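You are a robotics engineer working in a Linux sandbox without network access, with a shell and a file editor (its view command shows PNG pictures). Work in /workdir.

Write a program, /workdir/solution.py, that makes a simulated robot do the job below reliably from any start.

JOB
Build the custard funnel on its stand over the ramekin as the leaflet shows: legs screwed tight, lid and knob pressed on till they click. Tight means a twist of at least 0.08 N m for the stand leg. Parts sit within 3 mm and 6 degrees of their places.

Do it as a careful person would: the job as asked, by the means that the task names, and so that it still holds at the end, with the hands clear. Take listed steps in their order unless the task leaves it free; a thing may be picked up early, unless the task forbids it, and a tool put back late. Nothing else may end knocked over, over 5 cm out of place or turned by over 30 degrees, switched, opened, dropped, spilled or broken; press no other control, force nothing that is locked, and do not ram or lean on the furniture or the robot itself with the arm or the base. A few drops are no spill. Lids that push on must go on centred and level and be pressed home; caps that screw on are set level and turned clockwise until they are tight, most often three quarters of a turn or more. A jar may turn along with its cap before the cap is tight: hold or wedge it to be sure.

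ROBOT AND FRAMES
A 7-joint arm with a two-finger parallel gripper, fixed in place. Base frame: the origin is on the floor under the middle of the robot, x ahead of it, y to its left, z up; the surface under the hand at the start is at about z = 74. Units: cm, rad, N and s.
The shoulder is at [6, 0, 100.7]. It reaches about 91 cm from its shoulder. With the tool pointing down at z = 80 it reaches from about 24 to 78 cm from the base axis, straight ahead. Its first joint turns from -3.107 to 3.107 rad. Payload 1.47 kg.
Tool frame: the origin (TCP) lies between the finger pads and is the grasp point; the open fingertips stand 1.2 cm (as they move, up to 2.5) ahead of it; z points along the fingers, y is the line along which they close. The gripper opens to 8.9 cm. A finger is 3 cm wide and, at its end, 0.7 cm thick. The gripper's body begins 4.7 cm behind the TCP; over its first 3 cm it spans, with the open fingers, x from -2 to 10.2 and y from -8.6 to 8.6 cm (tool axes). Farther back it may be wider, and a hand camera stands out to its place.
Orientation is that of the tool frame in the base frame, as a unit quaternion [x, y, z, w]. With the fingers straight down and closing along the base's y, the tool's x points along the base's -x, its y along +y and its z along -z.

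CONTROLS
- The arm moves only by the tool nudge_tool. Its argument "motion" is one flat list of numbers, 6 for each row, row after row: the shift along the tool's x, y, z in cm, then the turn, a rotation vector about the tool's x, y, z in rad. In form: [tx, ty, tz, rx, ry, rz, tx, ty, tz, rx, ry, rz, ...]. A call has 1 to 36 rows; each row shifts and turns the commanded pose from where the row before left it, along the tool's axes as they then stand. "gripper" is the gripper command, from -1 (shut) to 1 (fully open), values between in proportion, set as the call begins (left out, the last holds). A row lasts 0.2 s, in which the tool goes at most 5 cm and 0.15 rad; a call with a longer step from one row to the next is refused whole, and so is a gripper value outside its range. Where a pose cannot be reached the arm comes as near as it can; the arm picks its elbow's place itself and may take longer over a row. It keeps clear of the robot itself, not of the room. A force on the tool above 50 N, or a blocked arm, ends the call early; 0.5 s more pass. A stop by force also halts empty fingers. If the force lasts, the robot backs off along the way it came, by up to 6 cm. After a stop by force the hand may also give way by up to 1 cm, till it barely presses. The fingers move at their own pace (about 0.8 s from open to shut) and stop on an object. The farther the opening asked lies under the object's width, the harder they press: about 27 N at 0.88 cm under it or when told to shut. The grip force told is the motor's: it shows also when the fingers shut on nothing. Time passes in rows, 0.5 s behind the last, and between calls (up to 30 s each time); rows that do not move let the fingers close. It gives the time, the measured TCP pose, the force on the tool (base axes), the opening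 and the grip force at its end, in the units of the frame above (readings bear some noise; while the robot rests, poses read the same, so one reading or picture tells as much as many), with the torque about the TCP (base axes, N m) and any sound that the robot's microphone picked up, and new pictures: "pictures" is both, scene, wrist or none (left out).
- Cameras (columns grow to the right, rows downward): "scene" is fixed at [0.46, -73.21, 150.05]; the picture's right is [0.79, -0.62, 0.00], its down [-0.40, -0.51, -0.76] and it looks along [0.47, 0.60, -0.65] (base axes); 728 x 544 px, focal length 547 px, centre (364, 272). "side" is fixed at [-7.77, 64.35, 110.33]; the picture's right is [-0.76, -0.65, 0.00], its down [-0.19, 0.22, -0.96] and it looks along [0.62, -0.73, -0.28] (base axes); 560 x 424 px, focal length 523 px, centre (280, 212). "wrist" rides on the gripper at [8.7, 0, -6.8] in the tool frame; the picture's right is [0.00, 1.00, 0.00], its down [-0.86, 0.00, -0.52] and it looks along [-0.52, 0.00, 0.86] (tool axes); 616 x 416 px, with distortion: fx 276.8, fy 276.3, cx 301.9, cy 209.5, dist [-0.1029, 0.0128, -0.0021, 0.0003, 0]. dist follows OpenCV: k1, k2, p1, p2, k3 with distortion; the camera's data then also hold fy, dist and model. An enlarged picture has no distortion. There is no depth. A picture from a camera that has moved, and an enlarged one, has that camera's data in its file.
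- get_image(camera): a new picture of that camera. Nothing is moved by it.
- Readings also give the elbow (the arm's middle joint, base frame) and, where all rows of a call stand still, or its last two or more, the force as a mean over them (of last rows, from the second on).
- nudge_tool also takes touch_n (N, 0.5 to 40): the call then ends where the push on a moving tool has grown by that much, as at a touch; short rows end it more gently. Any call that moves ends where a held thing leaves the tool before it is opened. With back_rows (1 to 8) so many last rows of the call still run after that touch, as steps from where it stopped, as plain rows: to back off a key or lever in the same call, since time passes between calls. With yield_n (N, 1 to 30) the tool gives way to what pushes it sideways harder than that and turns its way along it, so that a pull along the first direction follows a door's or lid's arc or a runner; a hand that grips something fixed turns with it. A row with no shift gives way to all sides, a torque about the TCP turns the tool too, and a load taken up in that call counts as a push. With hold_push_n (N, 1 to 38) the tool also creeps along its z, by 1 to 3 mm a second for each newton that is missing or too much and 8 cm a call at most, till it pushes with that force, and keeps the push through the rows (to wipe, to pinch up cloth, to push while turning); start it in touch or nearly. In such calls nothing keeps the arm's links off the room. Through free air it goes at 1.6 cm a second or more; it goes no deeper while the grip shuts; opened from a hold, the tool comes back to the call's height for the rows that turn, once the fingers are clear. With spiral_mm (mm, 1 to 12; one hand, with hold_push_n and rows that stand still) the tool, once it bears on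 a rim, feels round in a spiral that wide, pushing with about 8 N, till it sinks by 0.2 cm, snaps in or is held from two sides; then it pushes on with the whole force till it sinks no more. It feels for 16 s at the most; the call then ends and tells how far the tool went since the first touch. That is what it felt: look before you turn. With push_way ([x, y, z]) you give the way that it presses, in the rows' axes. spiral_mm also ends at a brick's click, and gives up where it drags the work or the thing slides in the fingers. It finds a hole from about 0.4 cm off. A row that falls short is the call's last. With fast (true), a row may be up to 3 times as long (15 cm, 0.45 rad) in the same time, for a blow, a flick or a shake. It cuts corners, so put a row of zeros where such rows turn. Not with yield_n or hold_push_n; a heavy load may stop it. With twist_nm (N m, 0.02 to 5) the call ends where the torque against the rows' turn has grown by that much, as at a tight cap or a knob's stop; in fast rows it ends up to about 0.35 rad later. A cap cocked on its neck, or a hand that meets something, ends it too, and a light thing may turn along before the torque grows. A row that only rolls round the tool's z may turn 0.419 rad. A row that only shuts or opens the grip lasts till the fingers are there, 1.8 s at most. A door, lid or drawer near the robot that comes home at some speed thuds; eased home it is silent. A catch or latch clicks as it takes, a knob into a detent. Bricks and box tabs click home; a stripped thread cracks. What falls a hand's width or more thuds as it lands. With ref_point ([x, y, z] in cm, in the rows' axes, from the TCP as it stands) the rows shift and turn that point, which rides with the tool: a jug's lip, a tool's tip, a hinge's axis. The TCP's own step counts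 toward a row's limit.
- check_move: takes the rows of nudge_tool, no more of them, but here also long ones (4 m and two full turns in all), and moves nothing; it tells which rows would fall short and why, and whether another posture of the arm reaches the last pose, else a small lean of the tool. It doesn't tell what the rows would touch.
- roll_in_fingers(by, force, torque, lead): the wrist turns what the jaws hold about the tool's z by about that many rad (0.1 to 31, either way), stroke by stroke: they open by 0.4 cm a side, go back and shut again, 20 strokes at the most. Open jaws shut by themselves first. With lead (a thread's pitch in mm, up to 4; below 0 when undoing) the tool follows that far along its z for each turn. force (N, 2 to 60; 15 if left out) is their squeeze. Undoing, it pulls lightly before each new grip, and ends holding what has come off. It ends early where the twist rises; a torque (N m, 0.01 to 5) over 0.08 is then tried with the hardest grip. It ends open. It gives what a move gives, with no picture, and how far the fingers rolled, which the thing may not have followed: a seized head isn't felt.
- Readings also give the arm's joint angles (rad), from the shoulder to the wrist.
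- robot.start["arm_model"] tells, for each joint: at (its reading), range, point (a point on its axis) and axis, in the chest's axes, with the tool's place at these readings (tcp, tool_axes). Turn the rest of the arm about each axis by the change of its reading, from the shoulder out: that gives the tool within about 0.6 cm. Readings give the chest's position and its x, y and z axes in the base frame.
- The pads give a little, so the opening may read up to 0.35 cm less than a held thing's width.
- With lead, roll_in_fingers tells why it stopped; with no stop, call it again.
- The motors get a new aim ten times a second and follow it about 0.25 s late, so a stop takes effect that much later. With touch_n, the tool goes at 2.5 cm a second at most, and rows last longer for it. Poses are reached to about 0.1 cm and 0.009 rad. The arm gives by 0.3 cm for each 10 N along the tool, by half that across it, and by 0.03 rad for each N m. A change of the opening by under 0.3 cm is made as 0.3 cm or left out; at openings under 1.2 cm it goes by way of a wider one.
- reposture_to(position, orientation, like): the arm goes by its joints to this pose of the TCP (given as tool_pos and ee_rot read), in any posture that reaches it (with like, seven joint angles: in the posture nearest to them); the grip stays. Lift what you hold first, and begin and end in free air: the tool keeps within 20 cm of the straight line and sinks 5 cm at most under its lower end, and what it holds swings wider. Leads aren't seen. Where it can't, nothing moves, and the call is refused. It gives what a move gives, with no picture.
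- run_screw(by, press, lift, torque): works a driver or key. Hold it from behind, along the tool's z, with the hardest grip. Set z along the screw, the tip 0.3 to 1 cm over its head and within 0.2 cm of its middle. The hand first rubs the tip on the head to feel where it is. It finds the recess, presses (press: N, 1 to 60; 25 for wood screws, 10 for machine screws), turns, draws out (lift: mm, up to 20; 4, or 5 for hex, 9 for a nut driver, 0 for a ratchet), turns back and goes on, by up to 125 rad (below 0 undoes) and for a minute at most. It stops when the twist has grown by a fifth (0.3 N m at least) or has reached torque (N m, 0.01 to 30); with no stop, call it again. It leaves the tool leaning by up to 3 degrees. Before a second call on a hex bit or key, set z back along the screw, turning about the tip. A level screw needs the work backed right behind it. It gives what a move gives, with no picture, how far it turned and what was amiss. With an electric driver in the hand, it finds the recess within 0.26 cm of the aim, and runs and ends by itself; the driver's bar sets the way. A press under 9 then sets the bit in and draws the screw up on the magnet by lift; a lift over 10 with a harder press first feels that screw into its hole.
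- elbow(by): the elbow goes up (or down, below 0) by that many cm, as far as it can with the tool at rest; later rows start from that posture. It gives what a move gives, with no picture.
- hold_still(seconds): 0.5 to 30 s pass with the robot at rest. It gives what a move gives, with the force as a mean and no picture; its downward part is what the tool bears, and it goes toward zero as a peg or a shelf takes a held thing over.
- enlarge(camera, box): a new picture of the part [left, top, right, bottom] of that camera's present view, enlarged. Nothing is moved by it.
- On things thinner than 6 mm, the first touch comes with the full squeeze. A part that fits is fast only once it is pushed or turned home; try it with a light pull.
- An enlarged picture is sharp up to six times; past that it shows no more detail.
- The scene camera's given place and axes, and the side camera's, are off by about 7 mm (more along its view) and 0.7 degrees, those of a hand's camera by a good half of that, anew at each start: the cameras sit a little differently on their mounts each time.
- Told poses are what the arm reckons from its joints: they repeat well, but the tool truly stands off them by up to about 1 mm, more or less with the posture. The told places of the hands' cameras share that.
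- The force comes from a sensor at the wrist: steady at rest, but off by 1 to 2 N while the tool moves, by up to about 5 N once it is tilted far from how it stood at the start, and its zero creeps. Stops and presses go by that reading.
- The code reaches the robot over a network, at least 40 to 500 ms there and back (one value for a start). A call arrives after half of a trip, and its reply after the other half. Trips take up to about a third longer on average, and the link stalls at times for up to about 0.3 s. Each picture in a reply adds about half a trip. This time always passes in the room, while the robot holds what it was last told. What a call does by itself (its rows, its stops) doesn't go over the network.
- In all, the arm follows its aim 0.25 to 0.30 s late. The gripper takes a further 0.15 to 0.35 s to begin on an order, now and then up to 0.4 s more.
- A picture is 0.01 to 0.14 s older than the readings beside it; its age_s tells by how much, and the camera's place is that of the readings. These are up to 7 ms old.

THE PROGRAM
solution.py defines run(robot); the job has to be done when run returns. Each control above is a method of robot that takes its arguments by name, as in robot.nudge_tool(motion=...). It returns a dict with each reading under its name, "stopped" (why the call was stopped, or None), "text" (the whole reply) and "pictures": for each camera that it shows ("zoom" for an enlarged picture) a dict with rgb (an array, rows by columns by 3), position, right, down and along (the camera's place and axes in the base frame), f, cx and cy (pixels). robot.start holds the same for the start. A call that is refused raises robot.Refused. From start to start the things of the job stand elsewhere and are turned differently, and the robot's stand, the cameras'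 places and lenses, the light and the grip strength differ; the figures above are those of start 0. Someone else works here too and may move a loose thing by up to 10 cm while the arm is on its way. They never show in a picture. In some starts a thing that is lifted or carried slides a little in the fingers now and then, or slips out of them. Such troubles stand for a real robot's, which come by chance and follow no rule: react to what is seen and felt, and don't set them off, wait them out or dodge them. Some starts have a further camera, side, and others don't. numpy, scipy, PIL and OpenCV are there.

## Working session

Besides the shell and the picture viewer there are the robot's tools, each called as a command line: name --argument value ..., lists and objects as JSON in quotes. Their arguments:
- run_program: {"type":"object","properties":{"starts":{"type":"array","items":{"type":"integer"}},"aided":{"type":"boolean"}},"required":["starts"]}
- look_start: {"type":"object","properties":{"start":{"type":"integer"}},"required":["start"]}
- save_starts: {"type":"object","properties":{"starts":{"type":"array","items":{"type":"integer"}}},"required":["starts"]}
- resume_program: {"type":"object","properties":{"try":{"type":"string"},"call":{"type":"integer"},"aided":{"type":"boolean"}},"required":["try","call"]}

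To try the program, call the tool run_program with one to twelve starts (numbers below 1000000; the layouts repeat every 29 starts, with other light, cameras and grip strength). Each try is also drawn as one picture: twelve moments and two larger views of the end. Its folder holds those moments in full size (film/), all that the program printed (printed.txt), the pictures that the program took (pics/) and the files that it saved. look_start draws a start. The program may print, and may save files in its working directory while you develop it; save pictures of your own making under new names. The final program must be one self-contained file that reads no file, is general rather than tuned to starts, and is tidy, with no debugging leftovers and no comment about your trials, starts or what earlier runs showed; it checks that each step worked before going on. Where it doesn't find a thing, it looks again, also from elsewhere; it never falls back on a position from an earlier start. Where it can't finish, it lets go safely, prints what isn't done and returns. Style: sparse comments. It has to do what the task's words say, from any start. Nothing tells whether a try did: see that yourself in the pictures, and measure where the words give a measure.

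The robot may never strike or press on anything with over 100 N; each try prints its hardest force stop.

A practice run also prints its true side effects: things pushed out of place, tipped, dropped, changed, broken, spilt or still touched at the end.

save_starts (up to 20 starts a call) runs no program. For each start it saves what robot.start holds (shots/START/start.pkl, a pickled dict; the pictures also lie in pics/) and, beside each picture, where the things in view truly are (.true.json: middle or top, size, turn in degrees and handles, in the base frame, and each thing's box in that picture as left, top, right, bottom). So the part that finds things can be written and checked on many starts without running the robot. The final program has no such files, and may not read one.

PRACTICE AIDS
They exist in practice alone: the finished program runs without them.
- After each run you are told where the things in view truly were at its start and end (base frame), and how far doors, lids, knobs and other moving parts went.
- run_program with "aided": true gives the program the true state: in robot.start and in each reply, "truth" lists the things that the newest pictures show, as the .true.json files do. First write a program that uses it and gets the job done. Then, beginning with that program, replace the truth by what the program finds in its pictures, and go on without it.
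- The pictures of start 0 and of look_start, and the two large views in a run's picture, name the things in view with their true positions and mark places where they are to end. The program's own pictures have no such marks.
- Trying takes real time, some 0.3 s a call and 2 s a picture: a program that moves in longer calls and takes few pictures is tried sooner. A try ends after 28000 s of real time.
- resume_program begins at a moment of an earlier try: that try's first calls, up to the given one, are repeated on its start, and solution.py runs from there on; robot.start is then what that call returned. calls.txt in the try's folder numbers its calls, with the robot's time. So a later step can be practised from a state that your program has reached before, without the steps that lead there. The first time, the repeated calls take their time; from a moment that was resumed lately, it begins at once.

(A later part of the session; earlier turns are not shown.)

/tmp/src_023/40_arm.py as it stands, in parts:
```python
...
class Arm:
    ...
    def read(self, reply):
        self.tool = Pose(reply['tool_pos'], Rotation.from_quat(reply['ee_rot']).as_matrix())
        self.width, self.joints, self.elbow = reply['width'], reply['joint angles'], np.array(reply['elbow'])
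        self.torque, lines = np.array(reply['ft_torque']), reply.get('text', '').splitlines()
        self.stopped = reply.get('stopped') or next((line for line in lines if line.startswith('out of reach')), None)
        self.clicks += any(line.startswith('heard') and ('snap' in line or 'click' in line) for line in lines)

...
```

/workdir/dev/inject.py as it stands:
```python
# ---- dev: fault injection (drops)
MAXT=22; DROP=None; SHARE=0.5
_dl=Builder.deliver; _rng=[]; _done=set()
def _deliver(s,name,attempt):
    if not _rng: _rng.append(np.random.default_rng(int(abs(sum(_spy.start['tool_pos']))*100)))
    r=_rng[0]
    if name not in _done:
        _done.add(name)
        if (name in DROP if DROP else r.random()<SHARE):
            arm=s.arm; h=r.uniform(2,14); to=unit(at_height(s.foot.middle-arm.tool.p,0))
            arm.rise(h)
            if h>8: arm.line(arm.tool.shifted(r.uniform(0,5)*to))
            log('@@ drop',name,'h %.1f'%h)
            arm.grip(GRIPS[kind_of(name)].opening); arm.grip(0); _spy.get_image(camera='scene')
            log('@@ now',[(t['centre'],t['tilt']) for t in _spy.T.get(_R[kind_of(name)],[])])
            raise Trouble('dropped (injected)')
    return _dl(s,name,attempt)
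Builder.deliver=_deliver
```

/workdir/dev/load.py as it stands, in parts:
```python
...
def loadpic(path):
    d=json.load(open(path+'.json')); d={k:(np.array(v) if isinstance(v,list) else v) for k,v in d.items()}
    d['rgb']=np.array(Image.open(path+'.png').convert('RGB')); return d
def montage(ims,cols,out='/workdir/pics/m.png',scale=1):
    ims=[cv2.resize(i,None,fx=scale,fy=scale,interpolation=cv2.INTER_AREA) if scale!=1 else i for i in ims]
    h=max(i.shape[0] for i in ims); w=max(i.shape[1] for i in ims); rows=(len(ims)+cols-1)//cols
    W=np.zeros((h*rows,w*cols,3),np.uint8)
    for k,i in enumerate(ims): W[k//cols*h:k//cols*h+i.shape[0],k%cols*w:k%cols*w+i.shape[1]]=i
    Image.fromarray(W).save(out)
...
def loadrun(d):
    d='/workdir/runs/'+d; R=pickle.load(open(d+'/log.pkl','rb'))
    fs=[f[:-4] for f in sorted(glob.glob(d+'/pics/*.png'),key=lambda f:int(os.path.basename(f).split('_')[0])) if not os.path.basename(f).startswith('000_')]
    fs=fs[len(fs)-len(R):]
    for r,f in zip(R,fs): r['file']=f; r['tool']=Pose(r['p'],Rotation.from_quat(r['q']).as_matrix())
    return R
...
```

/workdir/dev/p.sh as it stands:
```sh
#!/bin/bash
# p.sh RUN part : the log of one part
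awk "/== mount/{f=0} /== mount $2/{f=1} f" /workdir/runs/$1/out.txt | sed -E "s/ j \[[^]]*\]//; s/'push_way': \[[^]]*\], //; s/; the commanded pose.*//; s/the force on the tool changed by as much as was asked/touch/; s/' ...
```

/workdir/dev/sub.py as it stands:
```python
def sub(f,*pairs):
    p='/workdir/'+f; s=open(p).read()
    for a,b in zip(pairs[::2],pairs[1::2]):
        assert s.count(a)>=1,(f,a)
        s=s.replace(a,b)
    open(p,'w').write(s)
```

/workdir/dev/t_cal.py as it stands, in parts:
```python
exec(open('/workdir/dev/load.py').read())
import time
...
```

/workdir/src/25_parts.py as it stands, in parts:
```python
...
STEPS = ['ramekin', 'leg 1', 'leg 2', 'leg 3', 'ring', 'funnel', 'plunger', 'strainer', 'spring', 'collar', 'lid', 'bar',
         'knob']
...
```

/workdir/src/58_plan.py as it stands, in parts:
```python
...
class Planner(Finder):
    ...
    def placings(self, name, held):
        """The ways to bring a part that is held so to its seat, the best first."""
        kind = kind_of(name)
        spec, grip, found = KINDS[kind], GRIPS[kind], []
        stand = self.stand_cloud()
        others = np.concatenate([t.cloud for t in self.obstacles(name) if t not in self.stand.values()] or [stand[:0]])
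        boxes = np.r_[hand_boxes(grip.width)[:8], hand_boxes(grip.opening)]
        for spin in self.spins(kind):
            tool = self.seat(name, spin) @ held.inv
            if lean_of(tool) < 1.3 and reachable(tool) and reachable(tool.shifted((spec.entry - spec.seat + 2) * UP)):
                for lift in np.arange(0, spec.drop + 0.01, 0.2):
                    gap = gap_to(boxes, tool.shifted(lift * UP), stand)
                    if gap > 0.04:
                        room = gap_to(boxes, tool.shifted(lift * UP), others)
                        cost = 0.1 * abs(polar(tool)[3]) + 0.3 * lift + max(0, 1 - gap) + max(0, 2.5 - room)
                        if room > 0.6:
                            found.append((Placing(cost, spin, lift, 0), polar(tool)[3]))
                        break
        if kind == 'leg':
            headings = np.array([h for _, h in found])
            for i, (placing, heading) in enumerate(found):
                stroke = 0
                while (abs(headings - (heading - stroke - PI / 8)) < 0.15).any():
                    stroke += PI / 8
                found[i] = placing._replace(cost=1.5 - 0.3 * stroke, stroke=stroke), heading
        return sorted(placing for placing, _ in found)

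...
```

```bash
cd /workdir && cat > /tmp/e.py <<'EOF'
exec(open('dev/sub.py').read())
sub('src/58_plan.py',
"        return sorted(placing for placing, _ in found)","        return sorted(placing for placing, _ in found if kind != 'leg' or placing.stroke > 0.7)")
sub('dev/inject.py',"if (name in DROP if DROP else r.random()<SHARE):","if r.random()<(DROP.get(name,0) if DROP else SHARE):","r.uniform(2,14)","r.uniform(*HS)","MAXT=22;","HS=(2,14); MAXT=22;")
EOF
python3 /tmp/e.py; cat > /tmp/cfg.py <<'EOF'
DROP={'leg 1':0.3,'leg 3':0.4,'funnel':0.6,'plunger':1}; HS=(7,14); MAXT=11; ONLY=STEPS[:7]
EOF
python3 build.py dev/hook.py dev/r_full.py dev/inject.py /tmp/cfg.py
```

```text
1732 lines
```

run_program --starts '[118,120,122,123,127,128,129,131]' --aided true

```text
start 118: the program ran to its end; ended at 721 s after 316 calls; force stops 0; side effects: none; picture: runs/025_start118/film.png
truly, at the start (base frame, cm): stand foot middle [54.0, -2.4, 75.1], turned -98.0 degrees; orange ramekin middle [40.9, 14.8, 77.3], turned -87.0 degrees; stand ring middle [47.4, 30.7, 76.3], turned -87.0 degrees; steel funnel middle [54.9, 15.8, 80.8], turned -87.0 degrees; plunger middle [60.2, -21.5, 82.4], turned -84.0 degrees; strainer disc middle [42.9, -23.3, 76.6], turned 80.0 degrees; coil spring middle [51.4, -47.8, 76.5], turned 178.0 degrees; spring collar middle [61.5, -34.4, 76.1], turned -84.0 degrees; finger bar middle [52.9, -33.3, 76.2], turned -84.0 degrees; stand leg middle [61.1, 36.5, 82.7], turned -87.0 degrees; stand leg middle [61.5, 30.5, 82.7], turned -87.0 degrees; stand leg middle [61.9, 24.5, 82.7], turned -87.0 degrees; funnel lid middle [37.2, -45.1, 76.1], turned -21.0 degrees; plunger knob middle [64.8, -38.2, 76.4], turned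 -163.0 degrees; funnel valve board middle [49.9, -33.6, 75.6], turned -84.0 degrees
truly, at the end (base frame, cm): stand foot middle [54.0, -2.3, 75.1], turned -98.0 degrees; orange ramekin middle [54.0, -2.3, 77.6], turned -165.0 degrees; stand ring middle [54.9, -2.5, 89.8], turned -99.0 degrees; steel funnel middle [65.2, -4.4, 77.7], turned 53.0 degrees; plunger middle [60.2, -21.5, 82.4], turned -84.0 degrees; strainer disc middle [42.9, -23.3, 76.6], turned 80.0 degrees; coil spring middle [51.4, -47.8, 76.5], turned 178.0 degrees; spring collar middle [61.5, -34.4, 76.1], turned -84.0 degrees; finger bar middle [52.9, -33.3, 76.2], turned -84.0 degrees; stand leg middle [49.9, -7.5, 83.1], turned -16.0 degrees; stand leg middle [51.6, 3.8, 83.1], turned 51.0 degrees; stand leg middle [60.5, -3.3, 83.1], turned 44.0 degrees; funnel lid middle [37.2, -45.1, 76.1], turned -21.0 degrees; plunger knob middle [64.8, -38.2, 76.4], turned -163.0 degrees; funnel leaflet middle [82.6, -9.7, 87.3], turned -86.0 degrees; funnel stand board middle [50.4, 24.3, 76.7], turned -87.0 degrees
funnel: dropped (injected)
funnel: there is no way to take it
funnel: there is no way to take it
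funnel: there is no way to take it
funnel: there is no way to take it
funnel: there is no way to take it
funnel: there is no way to take it
funnel: there is no way to take it
funnel: there is no way to take it
funnel: there is no way to take it
Stopped: the funnel could not be fitted. Not done: funnel, plunger

start 120: the program ran to its end; ended at 700 s after 311 calls; force stops 0; side effects: none; picture: runs/025_start120/film.png
truly, at the start (base frame, cm): stand foot middle [34.4, -18.5, 75.1], turned -170.0 degrees; orange ramekin middle [29.0, -0.1, 77.3], turned -91.0 degrees; stand ring middle [36.8, 15.2, 76.3], turned -91.0 degrees; steel funnel middle [43.0, -0.3, 80.8], turned -91.0 degrees; plunger middle [51.3, -37.9, 82.4], turned -90.0 degrees; strainer disc middle [40.8, -36.9, 76.6], turned 40.0 degrees; coil spring middle [38.5, -59.0, 76.5], turned 28.0 degrees; spring collar middle [51.2, -50.9, 76.1], turned -90.0 degrees; finger bar middle [42.8, -48.8, 76.2], turned -90.0 degrees; stand leg middle [50.9, 19.9, 82.7], turned -91.0 degrees; stand leg middle [50.8, 13.9, 82.7], turned -91.0 degrees; stand leg middle [50.6, 7.9, 82.7], turned -91.0 degrees; funnel lid middle [30.3, -58.0, 76.1], turned -105.0 degrees; plunger knob middle [27.9, -47.6, 76.4], turned -59.0 degrees; funnel valve board middle [39.8, -48.8, 75.6], turned -90.0 degrees; funnel leaflet middle [70.8, -30.8, 87.3], turned -91.0 degrees
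truly, at the end (base frame, cm): stand foot middle [34.4, -18.6, 75.1], turned -170.0 degrees; orange ramekin middle [34.4, -18.5, 77.6], turned -116.0 degrees; stand ring middle [34.7, -19.5, 89.8], turned -170.0 degrees; steel funnel middle [34.6, -18.6, 86.6], turned -96.0 degrees; plunger middle [34.6, -18.7, 88.6], turned -30.0 degrees; strainer disc middle [40.8, -36.9, 76.6], turned 40.0 degrees; coil spring middle [38.5, -59.0, 76.5], turned 28.0 degrees; spring collar middle [51.2, -50.9, 76.1], turned -90.0 degrees; finger bar middle [42.8, -48.8, 76.2], turned -90.0 degrees; stand leg middle [35.6, -25.1, 83.1], turned 27.0 degrees; stand leg middle [28.3, -16.3, 83.1], turned 12.0 degrees; stand leg middle [39.5, -14.3, 83.1], turned 10.0 degrees; funnel lid middle [30.3, -58.0, 76.1], turned -105.0 degrees; plunger knob middle [27.9, -47.6, 76.4], turned -59.0 degrees; funnel stand board middle [39.2, 8.6, 76.7], turned -91.0 degrees
plunger: dropped (injected)
The funnel is built.

start 122: the program ran to its end; ended at 841 s after 377 calls; force stops 0; side effects: funnel cone is still touched; funnel cone was dropped, not set down; funnel leg was dropped, not set down; funnel leg was dropped, not set down; picture: runs/025_start122/film.png
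truly, at the start (base frame, cm): stand foot middle [41.8, -15.9, 75.1], turned -95.0 degrees; orange ramekin middle [27.6, 3.9, 77.3], turned 113.0 degrees; stand ring middle [38.3, 19.4, 76.3], turned -93.0 degrees; steel funnel middle [44.0, 3.8, 80.8], turned -93.0 degrees; plunger middle [51.1, -33.4, 82.4], turned -92.0 degrees; strainer disc middle [31.7, -31.6, 76.6], turned -77.0 degrees; coil spring middle [37.9, -39.9, 76.5], turned 52.0 degrees; spring collar middle [50.7, -46.4, 76.1], turned -92.0 degrees; finger bar middle [42.3, -44.2, 76.2], turned -92.0 degrees; stand leg middle [52.6, 23.6, 82.7], turned -93.0 degrees; stand leg middle [52.2, 17.6, 82.7], turned -93.0 degrees; stand leg middle [51.9, 11.7, 82.7], turned -93.0 degrees; funnel lid middle [29.1, -45.6, 76.1], turned 96.0 degrees; plunger knob middle [29.1, -54.4, 76.4], turned 122.0 degrees; funnel stand board middle [40.4, 12.8, 76.7], turned -93.0 degrees; funnel leaflet middle [69.4, -13.3, 87.3], turned -91.0 degrees
truly, at the end (base frame, cm): stand foot middle [41.8, -15.8, 75.1], turned -95.0 degrees; orange ramekin middle [41.8, -15.9, 77.6], turned 86.0 degrees; stand ring middle [41.3, -16.7, 89.8], turned 145.0 degrees; steel funnel middle [57.6, -3.6, 77.2], turned 141.0 degrees; plunger middle [51.1, -33.4, 82.4], turned -92.0 degrees; strainer disc middle [31.7, -31.6, 76.6], turned -77.0 degrees; coil spring middle [37.9, -39.9, 76.5], turned 52.0 degrees; spring collar middle [50.7, -46.4, 76.1], turned -92.0 degrees; finger bar middle [42.3, -44.2, 76.2], turned -92.0 degrees; stand leg middle [38.0, -21.2, 83.1], turned 123.0 degrees; stand leg middle [39.0, -9.9, 83.1], turned 25.0 degrees; stand leg middle [48.4, -16.4, 83.1], turned 40.0 degrees; funnel lid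 middle [29.1, -45.6, 76.1], turned 96.0 degrees; plunger knob middle [29.1, -54.4, 76.4], turned 122.0 degrees; funnel leaflet middle [69.6, -13.3, 87.3], turned -91.0 degrees; funnel stand board middle [40.5, 12.8, 76.7], turned -93.0 degrees
leg 1: dropped (injected)
leg 3: dropped (injected)
funnel: dropped (injected)
funnel: the fingers met something
funnel: the fingers met something
funnel: the fingers met something
funnel: the fingers met something
funnel: the fingers met something
funnel: the fingers met something
funnel: the fingers met something
funnel: the fingers met something

start 123: the program ran to its end; ended at 1894 s after 681 calls; force stops 0; side effects: none; picture: runs/025_start123/film.png
truly, at the start (base frame, cm): stand foot middle [40.1, -10.0, 75.1], turned -118.0 degrees; orange ramekin middle [27.4, 8.8, 77.3], turned 164.0 degrees; stand ring middle [37.0, 26.1, 76.3], turned -89.0 degrees; steel funnel middle [43.8, 10.9, 80.8], turned -89.0 degrees; plunger middle [51.8, -27.5, 82.4], turned -90.0 degrees; strainer disc middle [40.2, -28.9, 76.6], turned 177.0 degrees; coil spring middle [59.7, -36.9, 75.6], turned -178.0 degrees; spring collar middle [51.8, -40.5, 76.1], turned -90.0 degrees; finger bar middle [43.3, -38.5, 76.2], turned -90.0 degrees; stand leg middle [50.9, 31.4, 82.7], turned -89.0 degrees; stand leg middle [51.0, 25.4, 82.7], turned -89.0 degrees; stand leg middle [51.1, 19.4, 82.7], turned -89.0 degrees; funnel lid middle [29.0, -49.9, 76.1], turned -128.0 degrees; plunger knob middle [59.8, -47.7, 75.5], turned -14.0 degrees; funnel leaflet middle [69.1, -7.9, 87.3], turned -94.0 degrees; funnel stand board middle [39.6, 19.6, 76.7], turned -89.0 degrees
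truly, at the end (base frame, cm): stand foot middle [39.9, -10.1, 75.1], turned -118.0 degrees; orange ramekin middle [39.9, -10.0, 77.6], turned 144.0 degrees; stand ring middle [40.8, -10.5, 89.8], turned -118.0 degrees; steel funnel middle [57.6, 12.9, 80.3], turned -88.0 degrees; plunger middle [51.8, -27.5, 82.4], turned -90.0 degrees; strainer disc middle [40.2, -28.9, 76.6], turned 177.0 degrees; coil spring middle [59.7, -36.9, 75.6], turned -178.0 degrees; spring collar middle [51.8, -40.5, 76.1], turned -90.0 degrees; finger bar middle [43.3, -38.5, 76.2], turned -90.0 degrees; stand leg middle [45.7, -13.2, 83.1], turned -31.0 degrees; stand leg middle [34.3, -13.5, 83.1], turned 31.0 degrees; stand leg middle [39.8, -3.5, 83.1], turned 58.0 degrees; funnel lid middle [29.0, -49.9, 76.1], turned -128.0 degrees; plunger knob middle [59.8, -47.7, 75.5], turned -14.0 degrees
funnel: dropped (injected)
funnel: it is not to be seen
funnel: it is not to be seen
funnel: it is not to be seen
funnel: it is not to be seen
funnel: it is not to be seen
funnel: it is not to be seen
funnel: it is not to be seen
funnel: it is not to be seen
funnel: it is not to be seen
Stopped: the funnel could not be fitted. Not done: funnel, plunger

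start 127: the program ran to its end; ended at 1772 s after 643 calls; force stops 0; side effects: none; picture: runs/025_start127/film.png
truly, at the start (base frame, cm): stand foot middle [41.1, -9.8, 75.1], turned -112.0 degrees; orange ramekin middle [32.5, 11.4, 77.3], turned -180.0 degrees; stand ring middle [38.2, 24.8, 76.3], turned -91.0 degrees; steel funnel middle [44.5, 9.4, 80.8], turned -91.0 degrees; plunger middle [51.8, -27.5, 82.4], turned -90.0 degrees; strainer disc middle [42.6, -28.3, 76.6], turned -94.0 degrees; coil spring middle [34.3, -37.5, 76.5], turned 73.0 degrees; spring collar middle [51.8, -40.5, 76.1], turned -90.0 degrees; finger bar middle [43.3, -38.5, 76.2], turned -90.0 degrees; stand leg middle [52.3, 29.6, 82.7], turned -91.0 degrees; stand leg middle [52.2, 23.6, 82.7], turned -91.0 degrees; stand leg middle [52.1, 17.6, 82.7], turned -91.0 degrees; funnel lid middle [25.2, -43.3, 76.1], turned 151.0 degrees; plunger knob middle [60.1, -43.4, 75.5], turned 90.0 degrees; funnel valve board middle [40.3, -38.5, 75.6], turned -90.0 degrees
truly, at the end (base frame, cm): stand foot middle [40.8, -9.9, 75.1], turned -112.0 degrees; orange ramekin middle [40.8, -9.9, 77.6], turned 118.0 degrees; stand ring middle [41.7, -10.2, 89.8], turned -112.0 degrees; steel funnel middle [52.7, -5.2, 79.6], turned 157.0 degrees; plunger middle [51.8, -27.5, 82.4], turned -90.0 degrees; strainer disc middle [42.6, -28.3, 76.6], turned -94.0 degrees; coil spring middle [34.3, -37.5, 76.5], turned 73.0 degrees; spring collar middle [51.8, -40.5, 76.1], turned -90.0 degrees; finger bar middle [43.3, -38.5, 76.2], turned -90.0 degrees; stand leg middle [47.0, -12.4, 83.1], turned -25.0 degrees; stand leg middle [35.6, -14.0, 83.1], turned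 22.0 degrees; stand leg middle [39.9, -3.4, 83.1], turned 46.0 degrees; funnel lid middle [25.2, -43.3, 76.1], turned 151.0 degrees; plunger knob middle [60.1, -43.4, 75.5], turned 90.0 degrees; funnel stand board middle [40.6, 18.3, 76.7], turned -91.0 degrees
funnel: dropped (injected)
funnel: it is not to be seen
funnel: it is not to be seen
funnel: it is not to be seen
funnel: it is not to be seen
funnel: it is not to be seen
funnel: it is not to be seen
funnel: it is not to be seen
funnel: it is not to be seen
funnel: it is not to be seen
Stopped: the funnel could not be fitted. Not done: funnel, plunger

start 128: the program ran to its end; ended at 591 s after 230 calls; force stops 0; side effects: none; picture: runs/025_start128/film.png
truly, at the start (base frame, cm): stand foot middle [35.2, -15.3, 75.1], turned 118.0 degrees; orange ramekin middle [28.4, 5.1, 77.3], turned -92.0 degrees; stand ring middle [36.4, 20.3, 76.3], turned -92.0 degrees; steel funnel middle [42.4, 4.8, 80.8], turned -92.0 degrees; plunger middle [51.8, -32.5, 82.4], turned -91.0 degrees; strainer disc middle [28.4, -37.5, 76.6], turned 149.0 degrees; coil spring middle [60.3, -40.8, 75.6], turned -53.0 degrees; spring collar middle [51.5, -45.5, 76.1], turned -91.0 degrees; finger bar middle [43.1, -43.4, 76.2], turned -91.0 degrees; stand leg middle [50.6, 24.8, 82.7], turned -92.0 degrees; stand leg middle [50.4, 18.8, 82.7], turned -92.0 degrees; stand leg middle [50.2, 12.8, 82.7], turned -92.0 degrees; funnel lid middle [31.3, -51.6, 76.1], turned -112.0 degrees; plunger knob middle [46.4, -52.0, 76.4], turned 179.0 degrees; funnel valve board middle [40.1, -43.3, 75.6], turned -91.0 degrees; funnel leaflet middle [73.1, -15.0, 87.3], turned -82.0 degrees
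truly, at the end (base frame, cm): stand foot middle [35.3, -15.2, 75.1], turned 121.0 degrees; orange ramekin middle [35.2, -15.2, 77.6], turned -161.0 degrees; stand ring middle [36.4, 20.3, 76.3], turned -92.0 degrees; steel funnel middle [42.4, 4.8, 80.8], turned -92.0 degrees; plunger middle [51.8, -32.5, 82.4], turned -91.0 degrees; strainer disc middle [28.4, -37.5, 76.6], turned 149.0 degrees; coil spring middle [60.3, -40.8, 75.6], turned -53.0 degrees; spring collar middle [51.5, -45.5, 76.1], turned -91.0 degrees; finger bar middle [43.1, -43.4, 76.2], turned -91.0 degrees; stand leg middle [50.6, 24.8, 82.7], turned -92.0 degrees; stand leg middle [50.4, 18.8, 82.7], turned -92.0 degrees; stand leg middle [55.6, 14.2, 75.4], turned -2.0 degrees; funnel lid middle [31.3, -51.6, 76.1], turned -112.0 degrees; plunger knob middle [46.4, -52.0, 76.4], turned 179.0 degrees; funnel stand board middle [38.7, 13.7, 76.7], turned -92.0 degrees; funnel leaflet middle [73.1, -15.0, 87.3], turned -82.0 degrees
leg 1: dropped (injected)
leg 1: the thread did not take
leg 1: the thread did not take
leg 1: the thread did not take
leg 1: the thread did not take
leg 1: the thread did not take
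leg 1: the thread did not take
leg 1: the fingers met something
leg 1: the fingers met something
leg 1: the fingers met something
Stopped: the leg 1 could not be fitted. Not done: leg 1, leg 2, leg 3, ring, funnel, plunger

start 129: the program ran to its end; ended at 1354 s after 566 calls; force stops 0; side effects: none; picture: runs/025_start129/film.png
truly, at the start (base frame, cm): stand foot middle [47.1, 32.4, 75.1], turned -131.0 degrees; orange ramekin middle [17.2, 33.8, 77.3], turned 125.0 degrees; stand ring middle [15.6, 51.5, 76.3], turned -48.0 degrees; steel funnel middle [30.7, 44.5, 80.8], turned -48.0 degrees; plunger middle [62.8, 24.4, 82.4], turned -43.0 degrees; strainer disc middle [45.5, 8.9, 76.6], turned 60.0 degrees; coil spring middle [87.8, 11.7, 75.6], turned 145.0 degrees; spring collar middle [72.3, 15.5, 76.1], turned -43.0 degrees; finger bar middle [65.0, 10.7, 76.2], turned -43.0 degrees; stand leg middle [22.8, 64.6, 82.7], turned -48.0 degrees; stand leg middle [26.8, 60.2, 82.7], turned -48.0 degrees; stand leg middle [30.8, 55.7, 82.7], turned -48.0 degrees; funnel lid middle [72.8, 1.1, 76.1], turned 65.0 degrees; plunger knob middle [59.2, -9.6, 76.4], turned 56.0 degrees; funnel valve board middle [62.9, 8.5, 75.6], turned -43.0 degrees
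truly, at the end (base frame, cm): stand foot middle [47.1, 32.3, 75.1], turned -131.0 degrees; orange ramekin middle [47.1, 32.3, 77.6], turned 91.0 degrees; stand ring middle [47.8, 31.7, 89.8], turned -132.0 degrees; steel funnel middle [30.6, 44.0, 81.6], turned -46.0 degrees; plunger middle [62.8, 24.4, 82.4], turned -43.0 degrees; strainer disc middle [45.5, 8.9, 76.6], turned 60.0 degrees; coil spring middle [87.8, 11.7, 75.6], turned 145.0 degrees; spring collar middle [72.3, 15.5, 76.1], turned -43.0 degrees; finger bar middle [65.0, 10.7, 76.2], turned -43.0 degrees; stand leg middle [52.1, 28.0, 83.1], turned 123.0 degrees; stand leg middle [40.9, 30.2, 83.1], turned 95.0 degrees; stand leg middle [48.4, 38.8, 83.1], turned 97.0 degrees; funnel lid middle [72.8, 1.1, 76.1], turned 65.0 degrees; plunger knob middle [59.2, -9.6, 76.4], turned 56.0 degrees; funnel stand board middle [21.9, 48.4, 76.7], turned -48.0 degrees
leg 3: dropped (injected)
leg 3: it needs another grip
funnel: dropped (injected)
funnel: it is not to be seen
funnel: it is not to be seen
funnel: it is not to be seen
funnel: it is not to be seen
funnel: there is no way to take it
funnel: there is no way to take it
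funnel: the way was cut short: out of reach, approached as far as the arm can: row 1 (row 1: the arm would meet the robot's body; short by 0.3 cm and 0.017 rad)
funnel: the way was cut short: out of reach, approached as far as the arm can: row 1 (row 1: the arm would meet the robot's body; short by 0.6 cm and 0.052 rad)

start 131: the program ran to its end; ended at 892 s after 382 calls; force stops 0; side effects: none; picture: runs/025_start131/film.png
truly, at the start (base frame, cm): stand foot middle [54.7, 25.6, 75.1], turned -41.0 degrees; orange ramekin middle [30.7, 29.2, 77.3], turned 41.0 degrees; stand ring middle [25.9, 48.3, 76.3], turned -47.0 degrees; steel funnel middle [41.1, 41.5, 80.8], turned -47.0 degrees; plunger middle [71.1, 19.9, 82.4], turned -42.0 degrees; strainer disc middle [59.7, 9.7, 76.6], turned 129.0 degrees; coil spring middle [76.1, 9.9, 76.5], turned -145.0 degrees; spring collar middle [80.8, 11.2, 76.1], turned -42.0 degrees; finger bar middle [73.6, 6.2, 76.2], turned -42.0 degrees; stand leg middle [32.8, 61.5, 82.7], turned -47.0 degrees; stand leg middle [36.9, 57.1, 82.7], turned -47.0 degrees; stand leg middle [41.0, 52.7, 82.7], turned -47.0 degrees; funnel lid middle [75.5, -6.7, 76.1], turned 137.0 degrees; plunger knob middle [83.0, 0.4, 76.4], turned 43.0 degrees; funnel valve board middle [71.6, 4.0, 75.6], turned -42.0 degrees
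truly, at the end (base frame, cm): stand foot middle [54.6, 25.6, 75.1], turned -41.0 degrees; orange ramekin middle [54.6, 25.7, 77.6], turned -8.0 degrees; stand ring middle [55.2, 26.3, 89.8], turned -41.0 degrees; steel funnel middle [54.6, 25.6, 86.6], turned -113.0 degrees; plunger middle [63.8, 28.0, 74.7], turned -170.0 degrees; strainer disc middle [59.7, 9.7, 76.6], turned 129.0 degrees; coil spring middle [76.1, 9.9, 76.5], turned -145.0 degrees; spring collar middle [80.8, 11.2, 76.1], turned -42.0 degrees; finger bar middle [73.6, 6.2, 76.2], turned -42.0 degrees; stand leg middle [56.8, 19.4, 83.1], turned 71.0 degrees; stand leg middle [48.1, 26.9, 83.1], turned 81.0 degrees; stand leg middle [59.0, 30.6, 83.1], turned 86.0 degrees; funnel lid middle [75.5, -6.7, 76.1], turned 137.0 degrees; plunger knob middle [83.0, 0.4, 76.4], turned 43.0 degrees; funnel leaflet middle [70.2, 53.1, 87.3], turned -31.0 degrees; funnel valve board middle [71.6, 4.0, 75.6], turned -42.0 degrees
plunger: dropped (injected)
plunger: the fingers missed it
plunger: the fingers missed it
plunger: the fingers missed it
plunger: the fingers missed it
plunger: there is no way to take it
plunger: there is no way to take it
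plunger: there is no way to take it
plunger: the way was cut short: stopped in row 6: the held thing left the tool; the commanded pose is now the measured one
plunger: there is no way to take it
Stopped: the plunger could not be fitted. Not done: plunger
```

```bash
cd /workdir; grep -H '^@@' runs/025*/out.txt | sed 's/runs.025_//; s/.out.txt//' | paste - - | sed 's/start[0-9]*:@@ now//' | cut -c1-200; grep -h 'line_up' runs/023*/out.txt | awk '{print $3, $(NF-3)}' | grep -vE 'leg' | sed 's/\]//' | sort | uniq -c
```

```text
start118:@@ drop funnel h 13.1	 [([65.2, -4.3, 77.7], 71)]
start120:@@ drop plunger h 8.5	 [([50.5, -26.6, 74.7], 93)]
start122:@@ drop leg 1 h 7.3	 [([52.6, 23.6, 82.7], 0), ([52.2, 17.6, 82.7], 0), ([51.9, 11.7, 82.7], 0)]
start122:@@ drop leg 3 h 11.8	 [([49.8, 27.5, 75.6], 90), ([39.1, -9.8, 83.1], 0), ([48.4, -16.4, 83.1], 0)]
start122:@@ drop funnel h 12.6	 [([57.5, -4.1, 77.2], 62)]
start123:@@ drop funnel h 10.4	 [([57.6, 12.9, 80.3], 171)]
start127:@@ drop funnel h 7.6	 [([52.7, -5.2, 79.6], 180)]
start128:@@ drop leg 1 h 10.0	 [([50.6, 24.8, 82.7], 0), ([50.4, 18.8, 82.7], 0), ([55.1, 14.1, 75.5], 97)]
start129:@@ drop leg 3 h 10.2	 [([24.1, 55.4, 75.6], 90), ([40.8, 30.2, 83.1], 0), ([48.3, 38.9, 83.1], 0)]
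start129:@@ drop funnel h 9.5	 [([30.6, 44.0, 81.6], 26)]
start131:@@ drop plunger h 11.8	 [([67.3, 28.9, 74.8], 94)]
     12 bar 0.
     12 collar 0.
     12 funnel 0.
     11 knob 0.
     12 lid 0.
     12 plunger 0.
     12 ramekin 0.
     12 ring 0.
     12 spring 0.
     13 strainer 0.
```

```bash
cd /workdir && dev/p.sh 023_start44 knob | tail -22; grep -h 'line_up' runs/023*/out.txt | grep -vE 'leg' | sed -E 's/.*line_up ([a-z]+) [0-9] \[ *([-0-9.]+) +([-0-9.]+) +([-0-9.]+).*/\1 \4/' | sort | uniq -c | tr '\n' ';'; tail -25 runs/023_start44/calls.txt | cut -c1-150; cp solution.py /tmp/keep.py; printf 'def run(robot):\n    robot.hold_still(seconds=1)\n' > solution.py
```

```text
 #419 t1062.1 n6 {'touch_n': 5} [54.97 25.49 101.69] F [0. 0.8 -0.1] Mz -0.02 w 2.6 
 > track_stand True 0.60 [54.58 25.42 89.87] 49.7 err [-0.03 -0.07 0.07] tilt 0.4/0
 > check_grip knob by [-0.02 0.06 0.03] err [-0.18 -0.09 -0.19] tilt 0.1/1
 > line_up knob 0 [0.23 5.89 0. 0.]
 #422 t1064.9 n1 [54.94 25.41 100.64] F [-0.3 1.2 -0.5] Mz -0.04 w 2.6 
 #423 t1070.1 n21 {'touch_n': 3} [54.88 25.48 98.61] F [-0.2 0.9 0.5] Mz -0.03 w 2.6 ["stopped in row 21: touch
 > lower knob 
 #424 t1076.0 n36 {'touch_n': 24} [54.9 25.54 98.46] F [-1. 0. 0.8] Mz -0.02 w 2.6 ['heard: snap', "stopped in row 25: touch
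 #425 t1077.3 n1 {'touch_n': 5} [54.86 25.53 98.47] F [0.9 1. -0.2] Mz -0.02 w 2.6 
 #426 t1078.9 n1 {g-0.01} [54.82 25.64 98.43] F [0. 1. -0.1] Mz -0.02 w 4.37 
 #427 t1080.2 n2 [54.86 25.48 102.42] F [-0.1 1. -0.5] Mz -0.03 w 4.37 
 #428 t1082.2 n5 {g1.0} [52.79 18.66 103.16] F [-0.1 0.4 -0.2] Mz -0.01 w 8.87 
 #430 t1084.8 n5 {g1.0} [48.04 27.63 103.07] F [-0.2 0.2 0.1] Mz 0.0 w 8.87 
 > track_stand 0.5 True 0.59 [54.59 25.45 89.87] 49.6 err [-0.01 -0.04 0.07] tilt 0.4/0
 settle funnel 0.72 [54.56 25.42 86.61] by [0.04 0.07 0.] err [-0.04 -0.08 0.01] tilt 0.3/0
 settle plunger 0.00 [54.59 25.33 88.69] by [0. 0. 0.] err [-0.01 -0.17 0.09] tilt 0.4/0
 settle knob 0.65 [54.67 25.4 96.37] by [0.11 -0.03 -0.03] err [-0.03 -0.1 -0.03] tilt 0.8/0
 settle knob 0.65 [54.67 25.4 96.37] by [0.14 0.05 0.18] err [-0.03 -0.1 -0.03] tilt 0.7/0
 > inspect knob -0.02731458489344618
 > mount knob 
!! The funnel is built.
 #432 t1087.3 n2 {g1.0} [48.03 27.57 109.89] F [0. 0.2 -0.5] Mz 0.0 w 8.87 
      6 bar 0.6;      6 bar 0.8;      7 collar 1.2;      5 collar 1.4;     12 funnel 0.;     11 knob 0.;     12 lid 0.;     12 plunger 0.;     12 ramekin 0.;     12 ring 0.;      4 spring 2.4;      7 spring 2.6;      1 spring 4.;     13 strainer 0.;408 1037.1 s nudge_tool
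409 1037.4 s enlarge
410 1040.6 s nudge_tool
411 1041.0 s enlarge
412 1044.8 s nudge_tool
413 1047.0 s nudge_tool
414 1048.2 s nudge_tool
415 1052.2 s nudge_tool
416 1058.1 s nudge_tool
417 1058.5 s enlarge
418 1059.3 s enlarge
419 1062.1 s nudge_tool
420 1062.5 s enlarge
421 1063.1 s enlarge
422 1064.9 s nudge_tool
423 1070.1 s nudge_tool
424 1076.0 s nudge_tool
425 1077.3 s nudge_tool
426 1078.9 s nudge_tool
427 1080.2 s nudge_tool
428 1082.2 s nudge_tool
429 1082.6 s enlarge
430 1084.8 s nudge_tool
431 1085.4 s enlarge
432 1087.3 s nudge_tool
```

resume_program --try "023_start44" --call 425

```text
start 44: the program ran to its end; ended at 1079 s after 1 calls; force stops 0; side effects: funnel knob is still touched; picture: runs/026_start44/film.png
truly, at the start (base frame, cm): stand foot middle [54.7, 25.6, 75.1], turned -41.0 degrees; orange ramekin middle [30.7, 29.2, 77.3], turned 41.0 degrees; stand ring middle [25.9, 48.3, 76.3], turned -47.0 degrees; steel funnel middle [41.1, 41.5, 80.8], turned -47.0 degrees; plunger middle [71.1, 19.9, 82.4], turned -42.0 degrees; strainer disc middle [59.7, 9.7, 76.6], turned 129.0 degrees; coil spring middle [76.1, 9.9, 76.5], turned -145.0 degrees; spring collar middle [80.8, 11.2, 76.1], turned -42.0 degrees; finger bar middle [73.6, 6.2, 76.2], turned -42.0 degrees; stand leg middle [32.8, 61.5, 82.7], turned -47.0 degrees; stand leg middle [36.9, 57.1, 82.7], turned -47.0 degrees; stand leg middle [41.0, 52.7, 82.7], turned -47.0 degrees; funnel lid middle [75.5, -6.7, 76.1], turned 137.0 degrees; plunger knob middle [83.0, 0.4, 76.4], turned 43.0 degrees; funnel stand board middle [32.2, 45.2, 76.7], turned -47.0 degrees
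truly, at the end (base frame, cm): stand foot middle [54.6, 25.6, 75.1], turned -40.0 degrees; orange ramekin middle [54.6, 25.7, 77.6], turned 3.0 degrees; stand ring middle [55.2, 26.2, 89.8], turned -40.0 degrees; steel funnel middle [54.6, 25.5, 86.6], turned -69.0 degrees; plunger middle [54.6, 25.5, 88.7], turned -24.0 degrees; strainer disc middle [54.6, 25.5, 90.0], turned 160.0 degrees; coil spring middle [54.6, 25.5, 89.6], turned -139.0 degrees; spring collar middle [54.7, 25.4, 91.6], turned -17.0 degrees; finger bar middle [54.7, 25.4, 94.4], turned -42.0 degrees; stand leg middle [56.8, 19.4, 83.1], turned 69.0 degrees; stand leg middle [48.1, 26.8, 83.1], turned 94.0 degrees; stand leg middle [58.9, 30.6, 83.1], turned 87.0 degrees; funnel lid middle [54.6, 25.5, 92.7], turned -174.0 degrees; plunger knob middle [54.7, 25.5, 96.4], turned 67.0 degrees; funnel leaflet middle [70.2, 53.1, 87.3], turned -31.0 degrees; funnel valve board middle [71.6, 4.0, 75.6], turned -42.0 degrees
```

```bash
cd /workdir && cp /tmp/keep.py solution.py; W=180 dev/p.sh 025_start128 'leg 1' | awk '/injected/{f=1} f' | grep -v 'settle None' | sed -n '12,62p'; echo; W=180 dev/p.sh 025_start131 plunger | awk '/injected/{f=1} f' | grep -E 'choose_hold|!!|g-1.0|check_grip|touch_n.: 4' | head -30
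```

```text
 #72 t160.9 n1 [49.62 -0.95 97.06] F [-0.4 0.1 0.1] Mz 0.01 w 8.83 
 #74 t163.8 n8 [45.23 18.97 96.85] F [-0.6 -0.3 -0.1] Mz 0.01 w 8.83 
 > look_around 
 #76 t196.6 n8 {g1.0} [46.54 19. 94.35] F [-0.3 -0.7 -0.1] Mz 0.01 w 8.83 
 #78 t199.3 n7 {g1.0} [62.71 8.01 94.37] F [-0.5 -0.2 -0.1] Mz 0.0 w 8.83 
 settle leg 0.70 [55.03 14.19 75.63] by [-0.22 -0.24 0.03] err [-0.07 0.09 0.13] tilt 97.0/97
 settle leg 0.60 [53.67 12.01 75.95] by [-0.34 -0.42 -0.25] err [-1.43 -2.09 0.45] tilt 83.0/97
 settle leg 0.59 [55.96 15.66 75.41] by [-0.05 -0.02 -0.19] err [0.86 1.56 -0.09] tilt 97.1/97
 settle leg 0.70 [55.04 14.19 75.63] by [0. 0. 0.] err [-0.06 0.09 0.13] tilt 97.0/97
 settle leg 0.70 [55.04 14.19 75.63] by [0.03 0.04 -0.01] err [-0.06 0.09 0.13] tilt 97.0/97
 > examine leg 1 0.9 
 > choose_hold leg 1 cost 5.18 lean 0.69 head -2.47 open 3.2 contact [-1.2 0. 1.64]
 #80 t214.1 n33 {g-0.28} [57.73 18.4 81.65] F [-0.7 0.1 0.3] Mz 0.06 w 3.2 
 settle leg 0.70 [55.07 14.19 75.63] by [0.03 0. -0.] err [-0.03 0.09 0.13] tilt 97.0/97
 #82 t218.8 n17 {'touch_n': 4} [57.63 18.25 77.] F [-0.5 0. -0.1] Mz 0.05 w 3.2 
 #83 t220.4 n1 {g-1.0} [57.64 18.26 77.02] F [-0.4 0. 0.2] Mz 0.06 w 1.56 
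 #84 t221.3 n1 [57.64 18.26 77.31] F [-0.4 -0.1 -0.5] Mz 0.03 w 1.56 
 #85 t225.1 n15 {'touch_n': 6} [57.71 18.34 82.26] F [-0.6 0.1 -0.9] Mz 0.06 w 1.56 
 > fetch leg 1 
 #86 t233.3 n36 [37.25 -8.42 97.29] F [-0.8 0.7 -0.8] Mz 0.12 w 1.56 
 #87 t234.3 n1 [37.15 -8.23 96.04] F [-0.6 0.5 -0.5] Mz 0.09 w 1.56 
 > track_stand True 0.43 [35.07 -15.44 75.1] 88.3 err [-0.13 -0.14 0.] tilt 0.0/0
 > check_grip leg 1 by [-0.16 0.07 -0.06] err [-0.04 0. -0.03] tilt 1.8/1
 #90 t239.2 n14 {'touch_n': 5} [37.25 -8.6 90.44] F [-0.5 0.5 -0.9] Mz 0.08 w 1.56 
 > track_stand True 0.66 [35.1 -15.29 75.1] 88.0 err [-0.1 0.01 0.] tilt 0.0/0
 > check_grip leg 1 by [-0.03 0.04 -0.05] err [-0.07 0.05 -0.04] tilt 0.3/1
 > line_up leg 1 0 [0.91 1.96 0. 1.96]
 #93 t241.5 n1 [37.35 -8.51 89.42] F [-0.8 0.4 -1.] Mz 0.08 w 1.56 
 #94 t244.5 n18 {'touch_n': 3} [37.36 -8.52 88.6] F [-0.7 0.1 0.] Mz 0.04 w 1.56 ["stopped in row 11: touch
 > lower leg 1 
 #95 t245.6 n15 {'hold_push_n': 4, 'twist_nm': 0.08} [37.25 -8.66 88.59] F [-0.8 -0.5 -0.8] Mz 0.01 w 1.4 ['stopped in row 2: the torque grew by the amount asked
 #96 t246.6 n1 [37.32 -8.46 88.8] F [-0.5 0.4 -0.9] Mz 0.07 w 1.4 
 #97 t251.0 n18 {'touch_n': 4} [37.26 -8.46 89.74] F [-0.5 0.6 -1.1] Mz 0.09 w 1.4 
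!! leg 1: the thread did not take
 #98 t253.6 n9 [37.31 -8.45 98.82] F [-0.6 0.5 -0.6] Mz 0.08 w 1.4 
 #99 t255.6 n5 [37.17 -9.32 96.1] F [-0.6 0.4 -0.5] Mz 0.04 w 1.4 
 > track_stand False 0.00 [35.1 -15.29 75.1] 88.0 err [-0.1 0.01 0.] tilt 0.0/0
 #101 t259.0 n10 [39.26 -5.84 97.11] F [0. -0.4 -0.8] Mz 0.0 w 1.4 
 #103 t262.6 n12 [29.67 -23.98 97.23] F [-0.2 -0.2 -0.9] Mz 0.01 w 1.4 
 #104 t263.8 n0 {'by': 25} [29.66 -23.93 97.18] F [-0.3 0. -0.6] Mz 0.02 w 1.4 ['out of reach, approached as far as the arm can: row 1']
 > look_around 
 settle foot 0.44 [35.05 -15.31 75.1] by [-0.05 -0.02 0.] err [-0.15 -0.01 0.] tilt 0.0/0
 settle foot 0.44 [35.05 -15.31 75.1] by [0.01 -0.01 0.] err [-0.15 -0.01 0.] tilt 0.0/0
 > track_stand True 0.58 [35.05 -15.31 75.1] 88.4 err [-0.15 -0.01 0.] tilt 0.0/0
 > search_stand 
 #106 t269.1 n10 [37.23 -9.33 96.13] F [-1. 0.3 -0.8] Mz 0.02 w 1.4 
 > check_grip leg 1 by [-0.24 -0.1 -0.17] err [-0.01 -0.02 -0.23] tilt 2.3/2
 #108 t273.2 n13 {'touch_n': 5} [36.85 -9.86 90.75] F [-0.5 0.6 -1.] Mz 0.03 w 1.4 
 > track_stand True 0.58 [35.09 -15.35 75.1] 88.1 err [-0.11 -0.05 0.] tilt 0.0/0
 > check_grip leg 1 by [0.02 -0.06 0.09] err [0.03 -0.06 -0.1] tilt 0.8/4
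 > line_up leg 1 1 [1.03 1.57 0. 1.57]

!! plunger: dropped (injected)
 > choose_hold plunger cost 8.58 lean 0.03 head 1.45 open 3.0 contact [0.08 0. 1.86]
 #304 t676.1 n13 {'touch_n': 4} [67.6 28.17 76.78] F [1.4 -0.1 0.5] Mz -0.03 w 3.0 
 #305 t677.5 n1 {g-1.0} [67.59 28.17 76.77] F [1.4 0. 0.6] Mz -0.02 w 1.36 
!! plunger: the fingers missed it
 > choose_hold plunger cost 8.61 lean 0.07 head 1.45 open 3.0 contact [-0.17 0. 1.96]
 #314 t698.0 n12 {'touch_n': 4} [67.59 28.16 76.71] F [1.1 0. 0.6] Mz 0.0 w 3.0 
 #315 t699.4 n1 {g-1.0} [67.59 28.15 76.7] F [1.1 0. 0.5] Mz 0.0 w 1.36 
!! plunger: the fingers missed it
 > choose_hold plunger cost 8.36 lean 0.23 head -1.79 open 3.0 contact [-0.57 0. 2.26]
 #324 t726.5 n13 {'touch_n': 4} [65.52 34.72 77.02] F [1.4 0.4 0.6] Mz -0.07 w 2.96 
 #325 t727.9 n1 {g-1.0} [65.55 34.75 77.15] F [1.6 0.1 3.2] Mz -0.07 w 0.0 
!! plunger: the fingers missed it
 > choose_hold plunger cost 6.90 lean 0.33 head -1.81 open 3.0 contact [-0.81 0. 2.31]
 #334 t759.7 n13 {'touch_n': 4} [64.74 34.56 77.05] F [1.5 0.1 0.3] Mz -0.1 w 3.0 
 #335 t761.1 n1 {g-1.0} [64.77 34.61 77.22] F [1.7 0.3 3.1] Mz -0.12 w 0.0 
!! plunger: the fingers missed it
!! plunger: there is no way to take it
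!! plunger: there is no way to take it
!! plunger: there is no way to take it
 > choose_hold plunger cost 6.41 lean 0.43 head -1.81 open 3.0 contact [-1.05 0. 2.31]
 #363 t843.0 n13 {'touch_n': 4} [63.49 34.15 76.98] F [1.7 0.1 0.] Mz -0.14 w 3.0 
 #364 t844.4 n1 {g-1.0} [63.49 34.16 76.99] F [1.7 0. 0.] Mz -0.14 w 0.57 
!! plunger: the way was cut short: stopped in row 6: the held thing left the tool
!! plunger: there is no way to take it
!! Stopped: the plunger could not be fitted. Not done: plunger
```

```bash
cd /workdir && W=180 dev/p.sh 025_start122 funnel | awk '/injected/{f=1} f' | grep -v 'settle None' | sed -n '12,36p'; echo; W=180 dev/p.sh 025_start129 funnel | awk '/injected/{f=1} f' | grep -E 'settle funnel|>|!!' | awk 'NR<12 || /choose|!!/' | head -40; python3 - <<'EOF'
exec(open('/workdir/dev/load.py').read())
ims=[]
for run,sl in (('025_start122',slice(5,8)),('025_start129',slice(0,3))):
    R=loadrun(run); k=[i for i,r in enumerate(R) if r['cam']=='scene'][-1]
    for r in R[k:][sl]:
        im=loadpic(r['file'])['rgb'].copy(); cv2.putText(im,run[-3:]+' '+r['id']+' '+r['tag'],(5,20),0,0.6,(255,255,0),2); ims.append(cv2.resize(im,(616,416)))
montage(ims,3,scale=0.75)
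EOF
```

```text
 #305 t668.3 n8 [43.07 11.43 96.92] F [-0.6 1.1 0.] Mz -0.01 w 8.9 
 > look_around 
 #307 t678.0 n13 {g1.0} [39.35 18.59 91.37] F [-0.9 0.9 0.] Mz -0.01 w 8.9 
 #309 t680.0 n6 {g1.0} [54.21 15.04 91.54] F [-0.5 1.2 0.] Mz -0.01 w 8.9 
 settle funnel 0.03 [47.77 19.26 78.32] by [0.36 -0.06 0.13] err [-9.73 23.36 1.12] tilt 65.7/62
 settle funnel 0.05 [46.78 18.42 77.07] by [0.13 -0.15 -0.22] err [-10.72 22.52 -0.13] tilt 65.0/62
 settle funnel 0.05 [49.08 20.49 78.29] by [-0.07 -0.07 0.09] err [-8.42 24.59 1.09] tilt 66.4/62
 settle funnel 0.05 [46.76 18.38 76.94] by [-0.02 -0.04 -0.14] err [-10.74 22.48 -0.26] tilt 65.8/62
 > examine funnel 0.9 
 #311 t683.5 n6 {g1.0} [48.66 0.25 90.47] F [-0.7 1. -0.1] Mz -0.01 w 8.9 
 #313 t685.9 n8 {g1.0} [64.68 -10.27 99.95] F [-0.6 0.8 -0.5] Mz -0.01 w 8.9 
 settle funnel 0.05 [56.13 -3.15 77.06] by [0.03 -0.17 -0.23] err [-1.37 0.95 -0.14] tilt 66.3/62
 settle funnel 0.46 [57.61 -4.1 77.27] by [0. -0.11 -0.02] err [0.11 0. 0.07] tilt 62.0/62
 settle funnel 0.14 [57.2 -0.68 77.36] by [0.1 0.3 0.07] err [-0.3 3.42 0.16] tilt 69.6/62
 settle funnel 0.46 [57.61 -4.1 77.28] by [0. -0. 0.] err [0.11 0. 0.08] tilt 62.0/62
 > examine funnel 0.9 
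 #315 t689.0 n2 {g1.0} [68.65 -11.69 105.46] F [-0.8 1.4 -0.1] Mz -0.01 w 8.9 
 #317 t691.7 n10 {g1.0} [50.28 -0.74 90.53] F [-0.5 1.5 0.2] Mz -0.01 w 8.9 
 settle funnel 0.46 [57.58 -4.13 77.23] by [-0.03 -0.04 -0.05] err [0.08 -0.03 0.03] tilt 62.0/62
 settle funnel 0.46 [57.58 -4.14 77.22] by [-0.03 -0.29 -0.08] err [0.08 -0.04 0.02] tilt 62.0/62
 settle funnel 0.04 [59.96 -6.11 77.18] by [0.1 -0.02 -0.12] err [2.46 -2.01 -0.02] tilt 67.4/62
 settle funnel 0.46 [57.58 -4.14 77.22] by [-0. -0. -0.] err [0.08 -0.04 0.02] tilt 62.0/62
 > examine funnel 0.9 
 > choose_hold funnel cost 3.42 lean 0.78 head 1.35 open 2.6 contact [-1.2 0. 2.26]
 #319 t698.0 n12 {g-0.41} [59.36 -10.77 88.15] F [-0.8 1. 0.3] Mz -0.14 w 2.62 

!! funnel: dropped (injected)
 settle funnel 0.07 [31.48 43.44 80.79] by [-0.07 -0.35 0.29] err [0.88 -0.56 -0.81] tilt 1.9/26
 settle funnel 0.08 [29.9 43.29 80.51] by [0.1 0.01 0.01] err [-0.7 -0.71 -1.09] tilt 1.4/26
 settle funnel 0.06 [32.86 43.44 78.2] by [0.06 -0.09 0.01] err [2.26 -0.56 -3.4] tilt 63.6/26
 settle funnel 0.08 [29.95 43.32 80.53] by [0.05 0.02 0.02] err [-0.65 -0.68 -1.07] tilt 2.0/26
 > examine funnel 0 
 > look_around 
 settle funnel 0.11 [31.02 42.83 80.57] by [0.87 0.45 0.07] err [0.42 -1.17 -1.03] tilt 13.1/26
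 settle funnel 0.10 [30.47 42.91 81.] by [0.32 0.28 0.2] err [-0.13 -1.09 -0.6] tilt 5.7/26
 settle funnel 0.06 [32.5 40.72 77.18] by [0.1 0.08 -0.12] err [1.9 -3.28 -4.42] tilt 63.9/26
 settle funnel 0.12 [31.14 42.89 80.65] by [0.12 0.06 0.08] err [0.54 -1.11 -0.95] tilt 15.2/26
!! funnel: it is not to be seen
!! funnel: it is not to be seen
!! funnel: it is not to be seen
!! funnel: it is not to be seen
!! funnel: there is no way to take it
!! funnel: there is no way to take it
!! funnel: the way was cut short: out of reach, approached as far as the arm can: row 1 (row 1: the arm would meet the robot's body; short by 0.3 cm and 0.017 rad)
!! funnel: the way was cut short: out of reach, approached as far as the arm can: row 1 (row 1: the arm would meet the robot's body; short by 0.6 cm and 0.052 rad)
```

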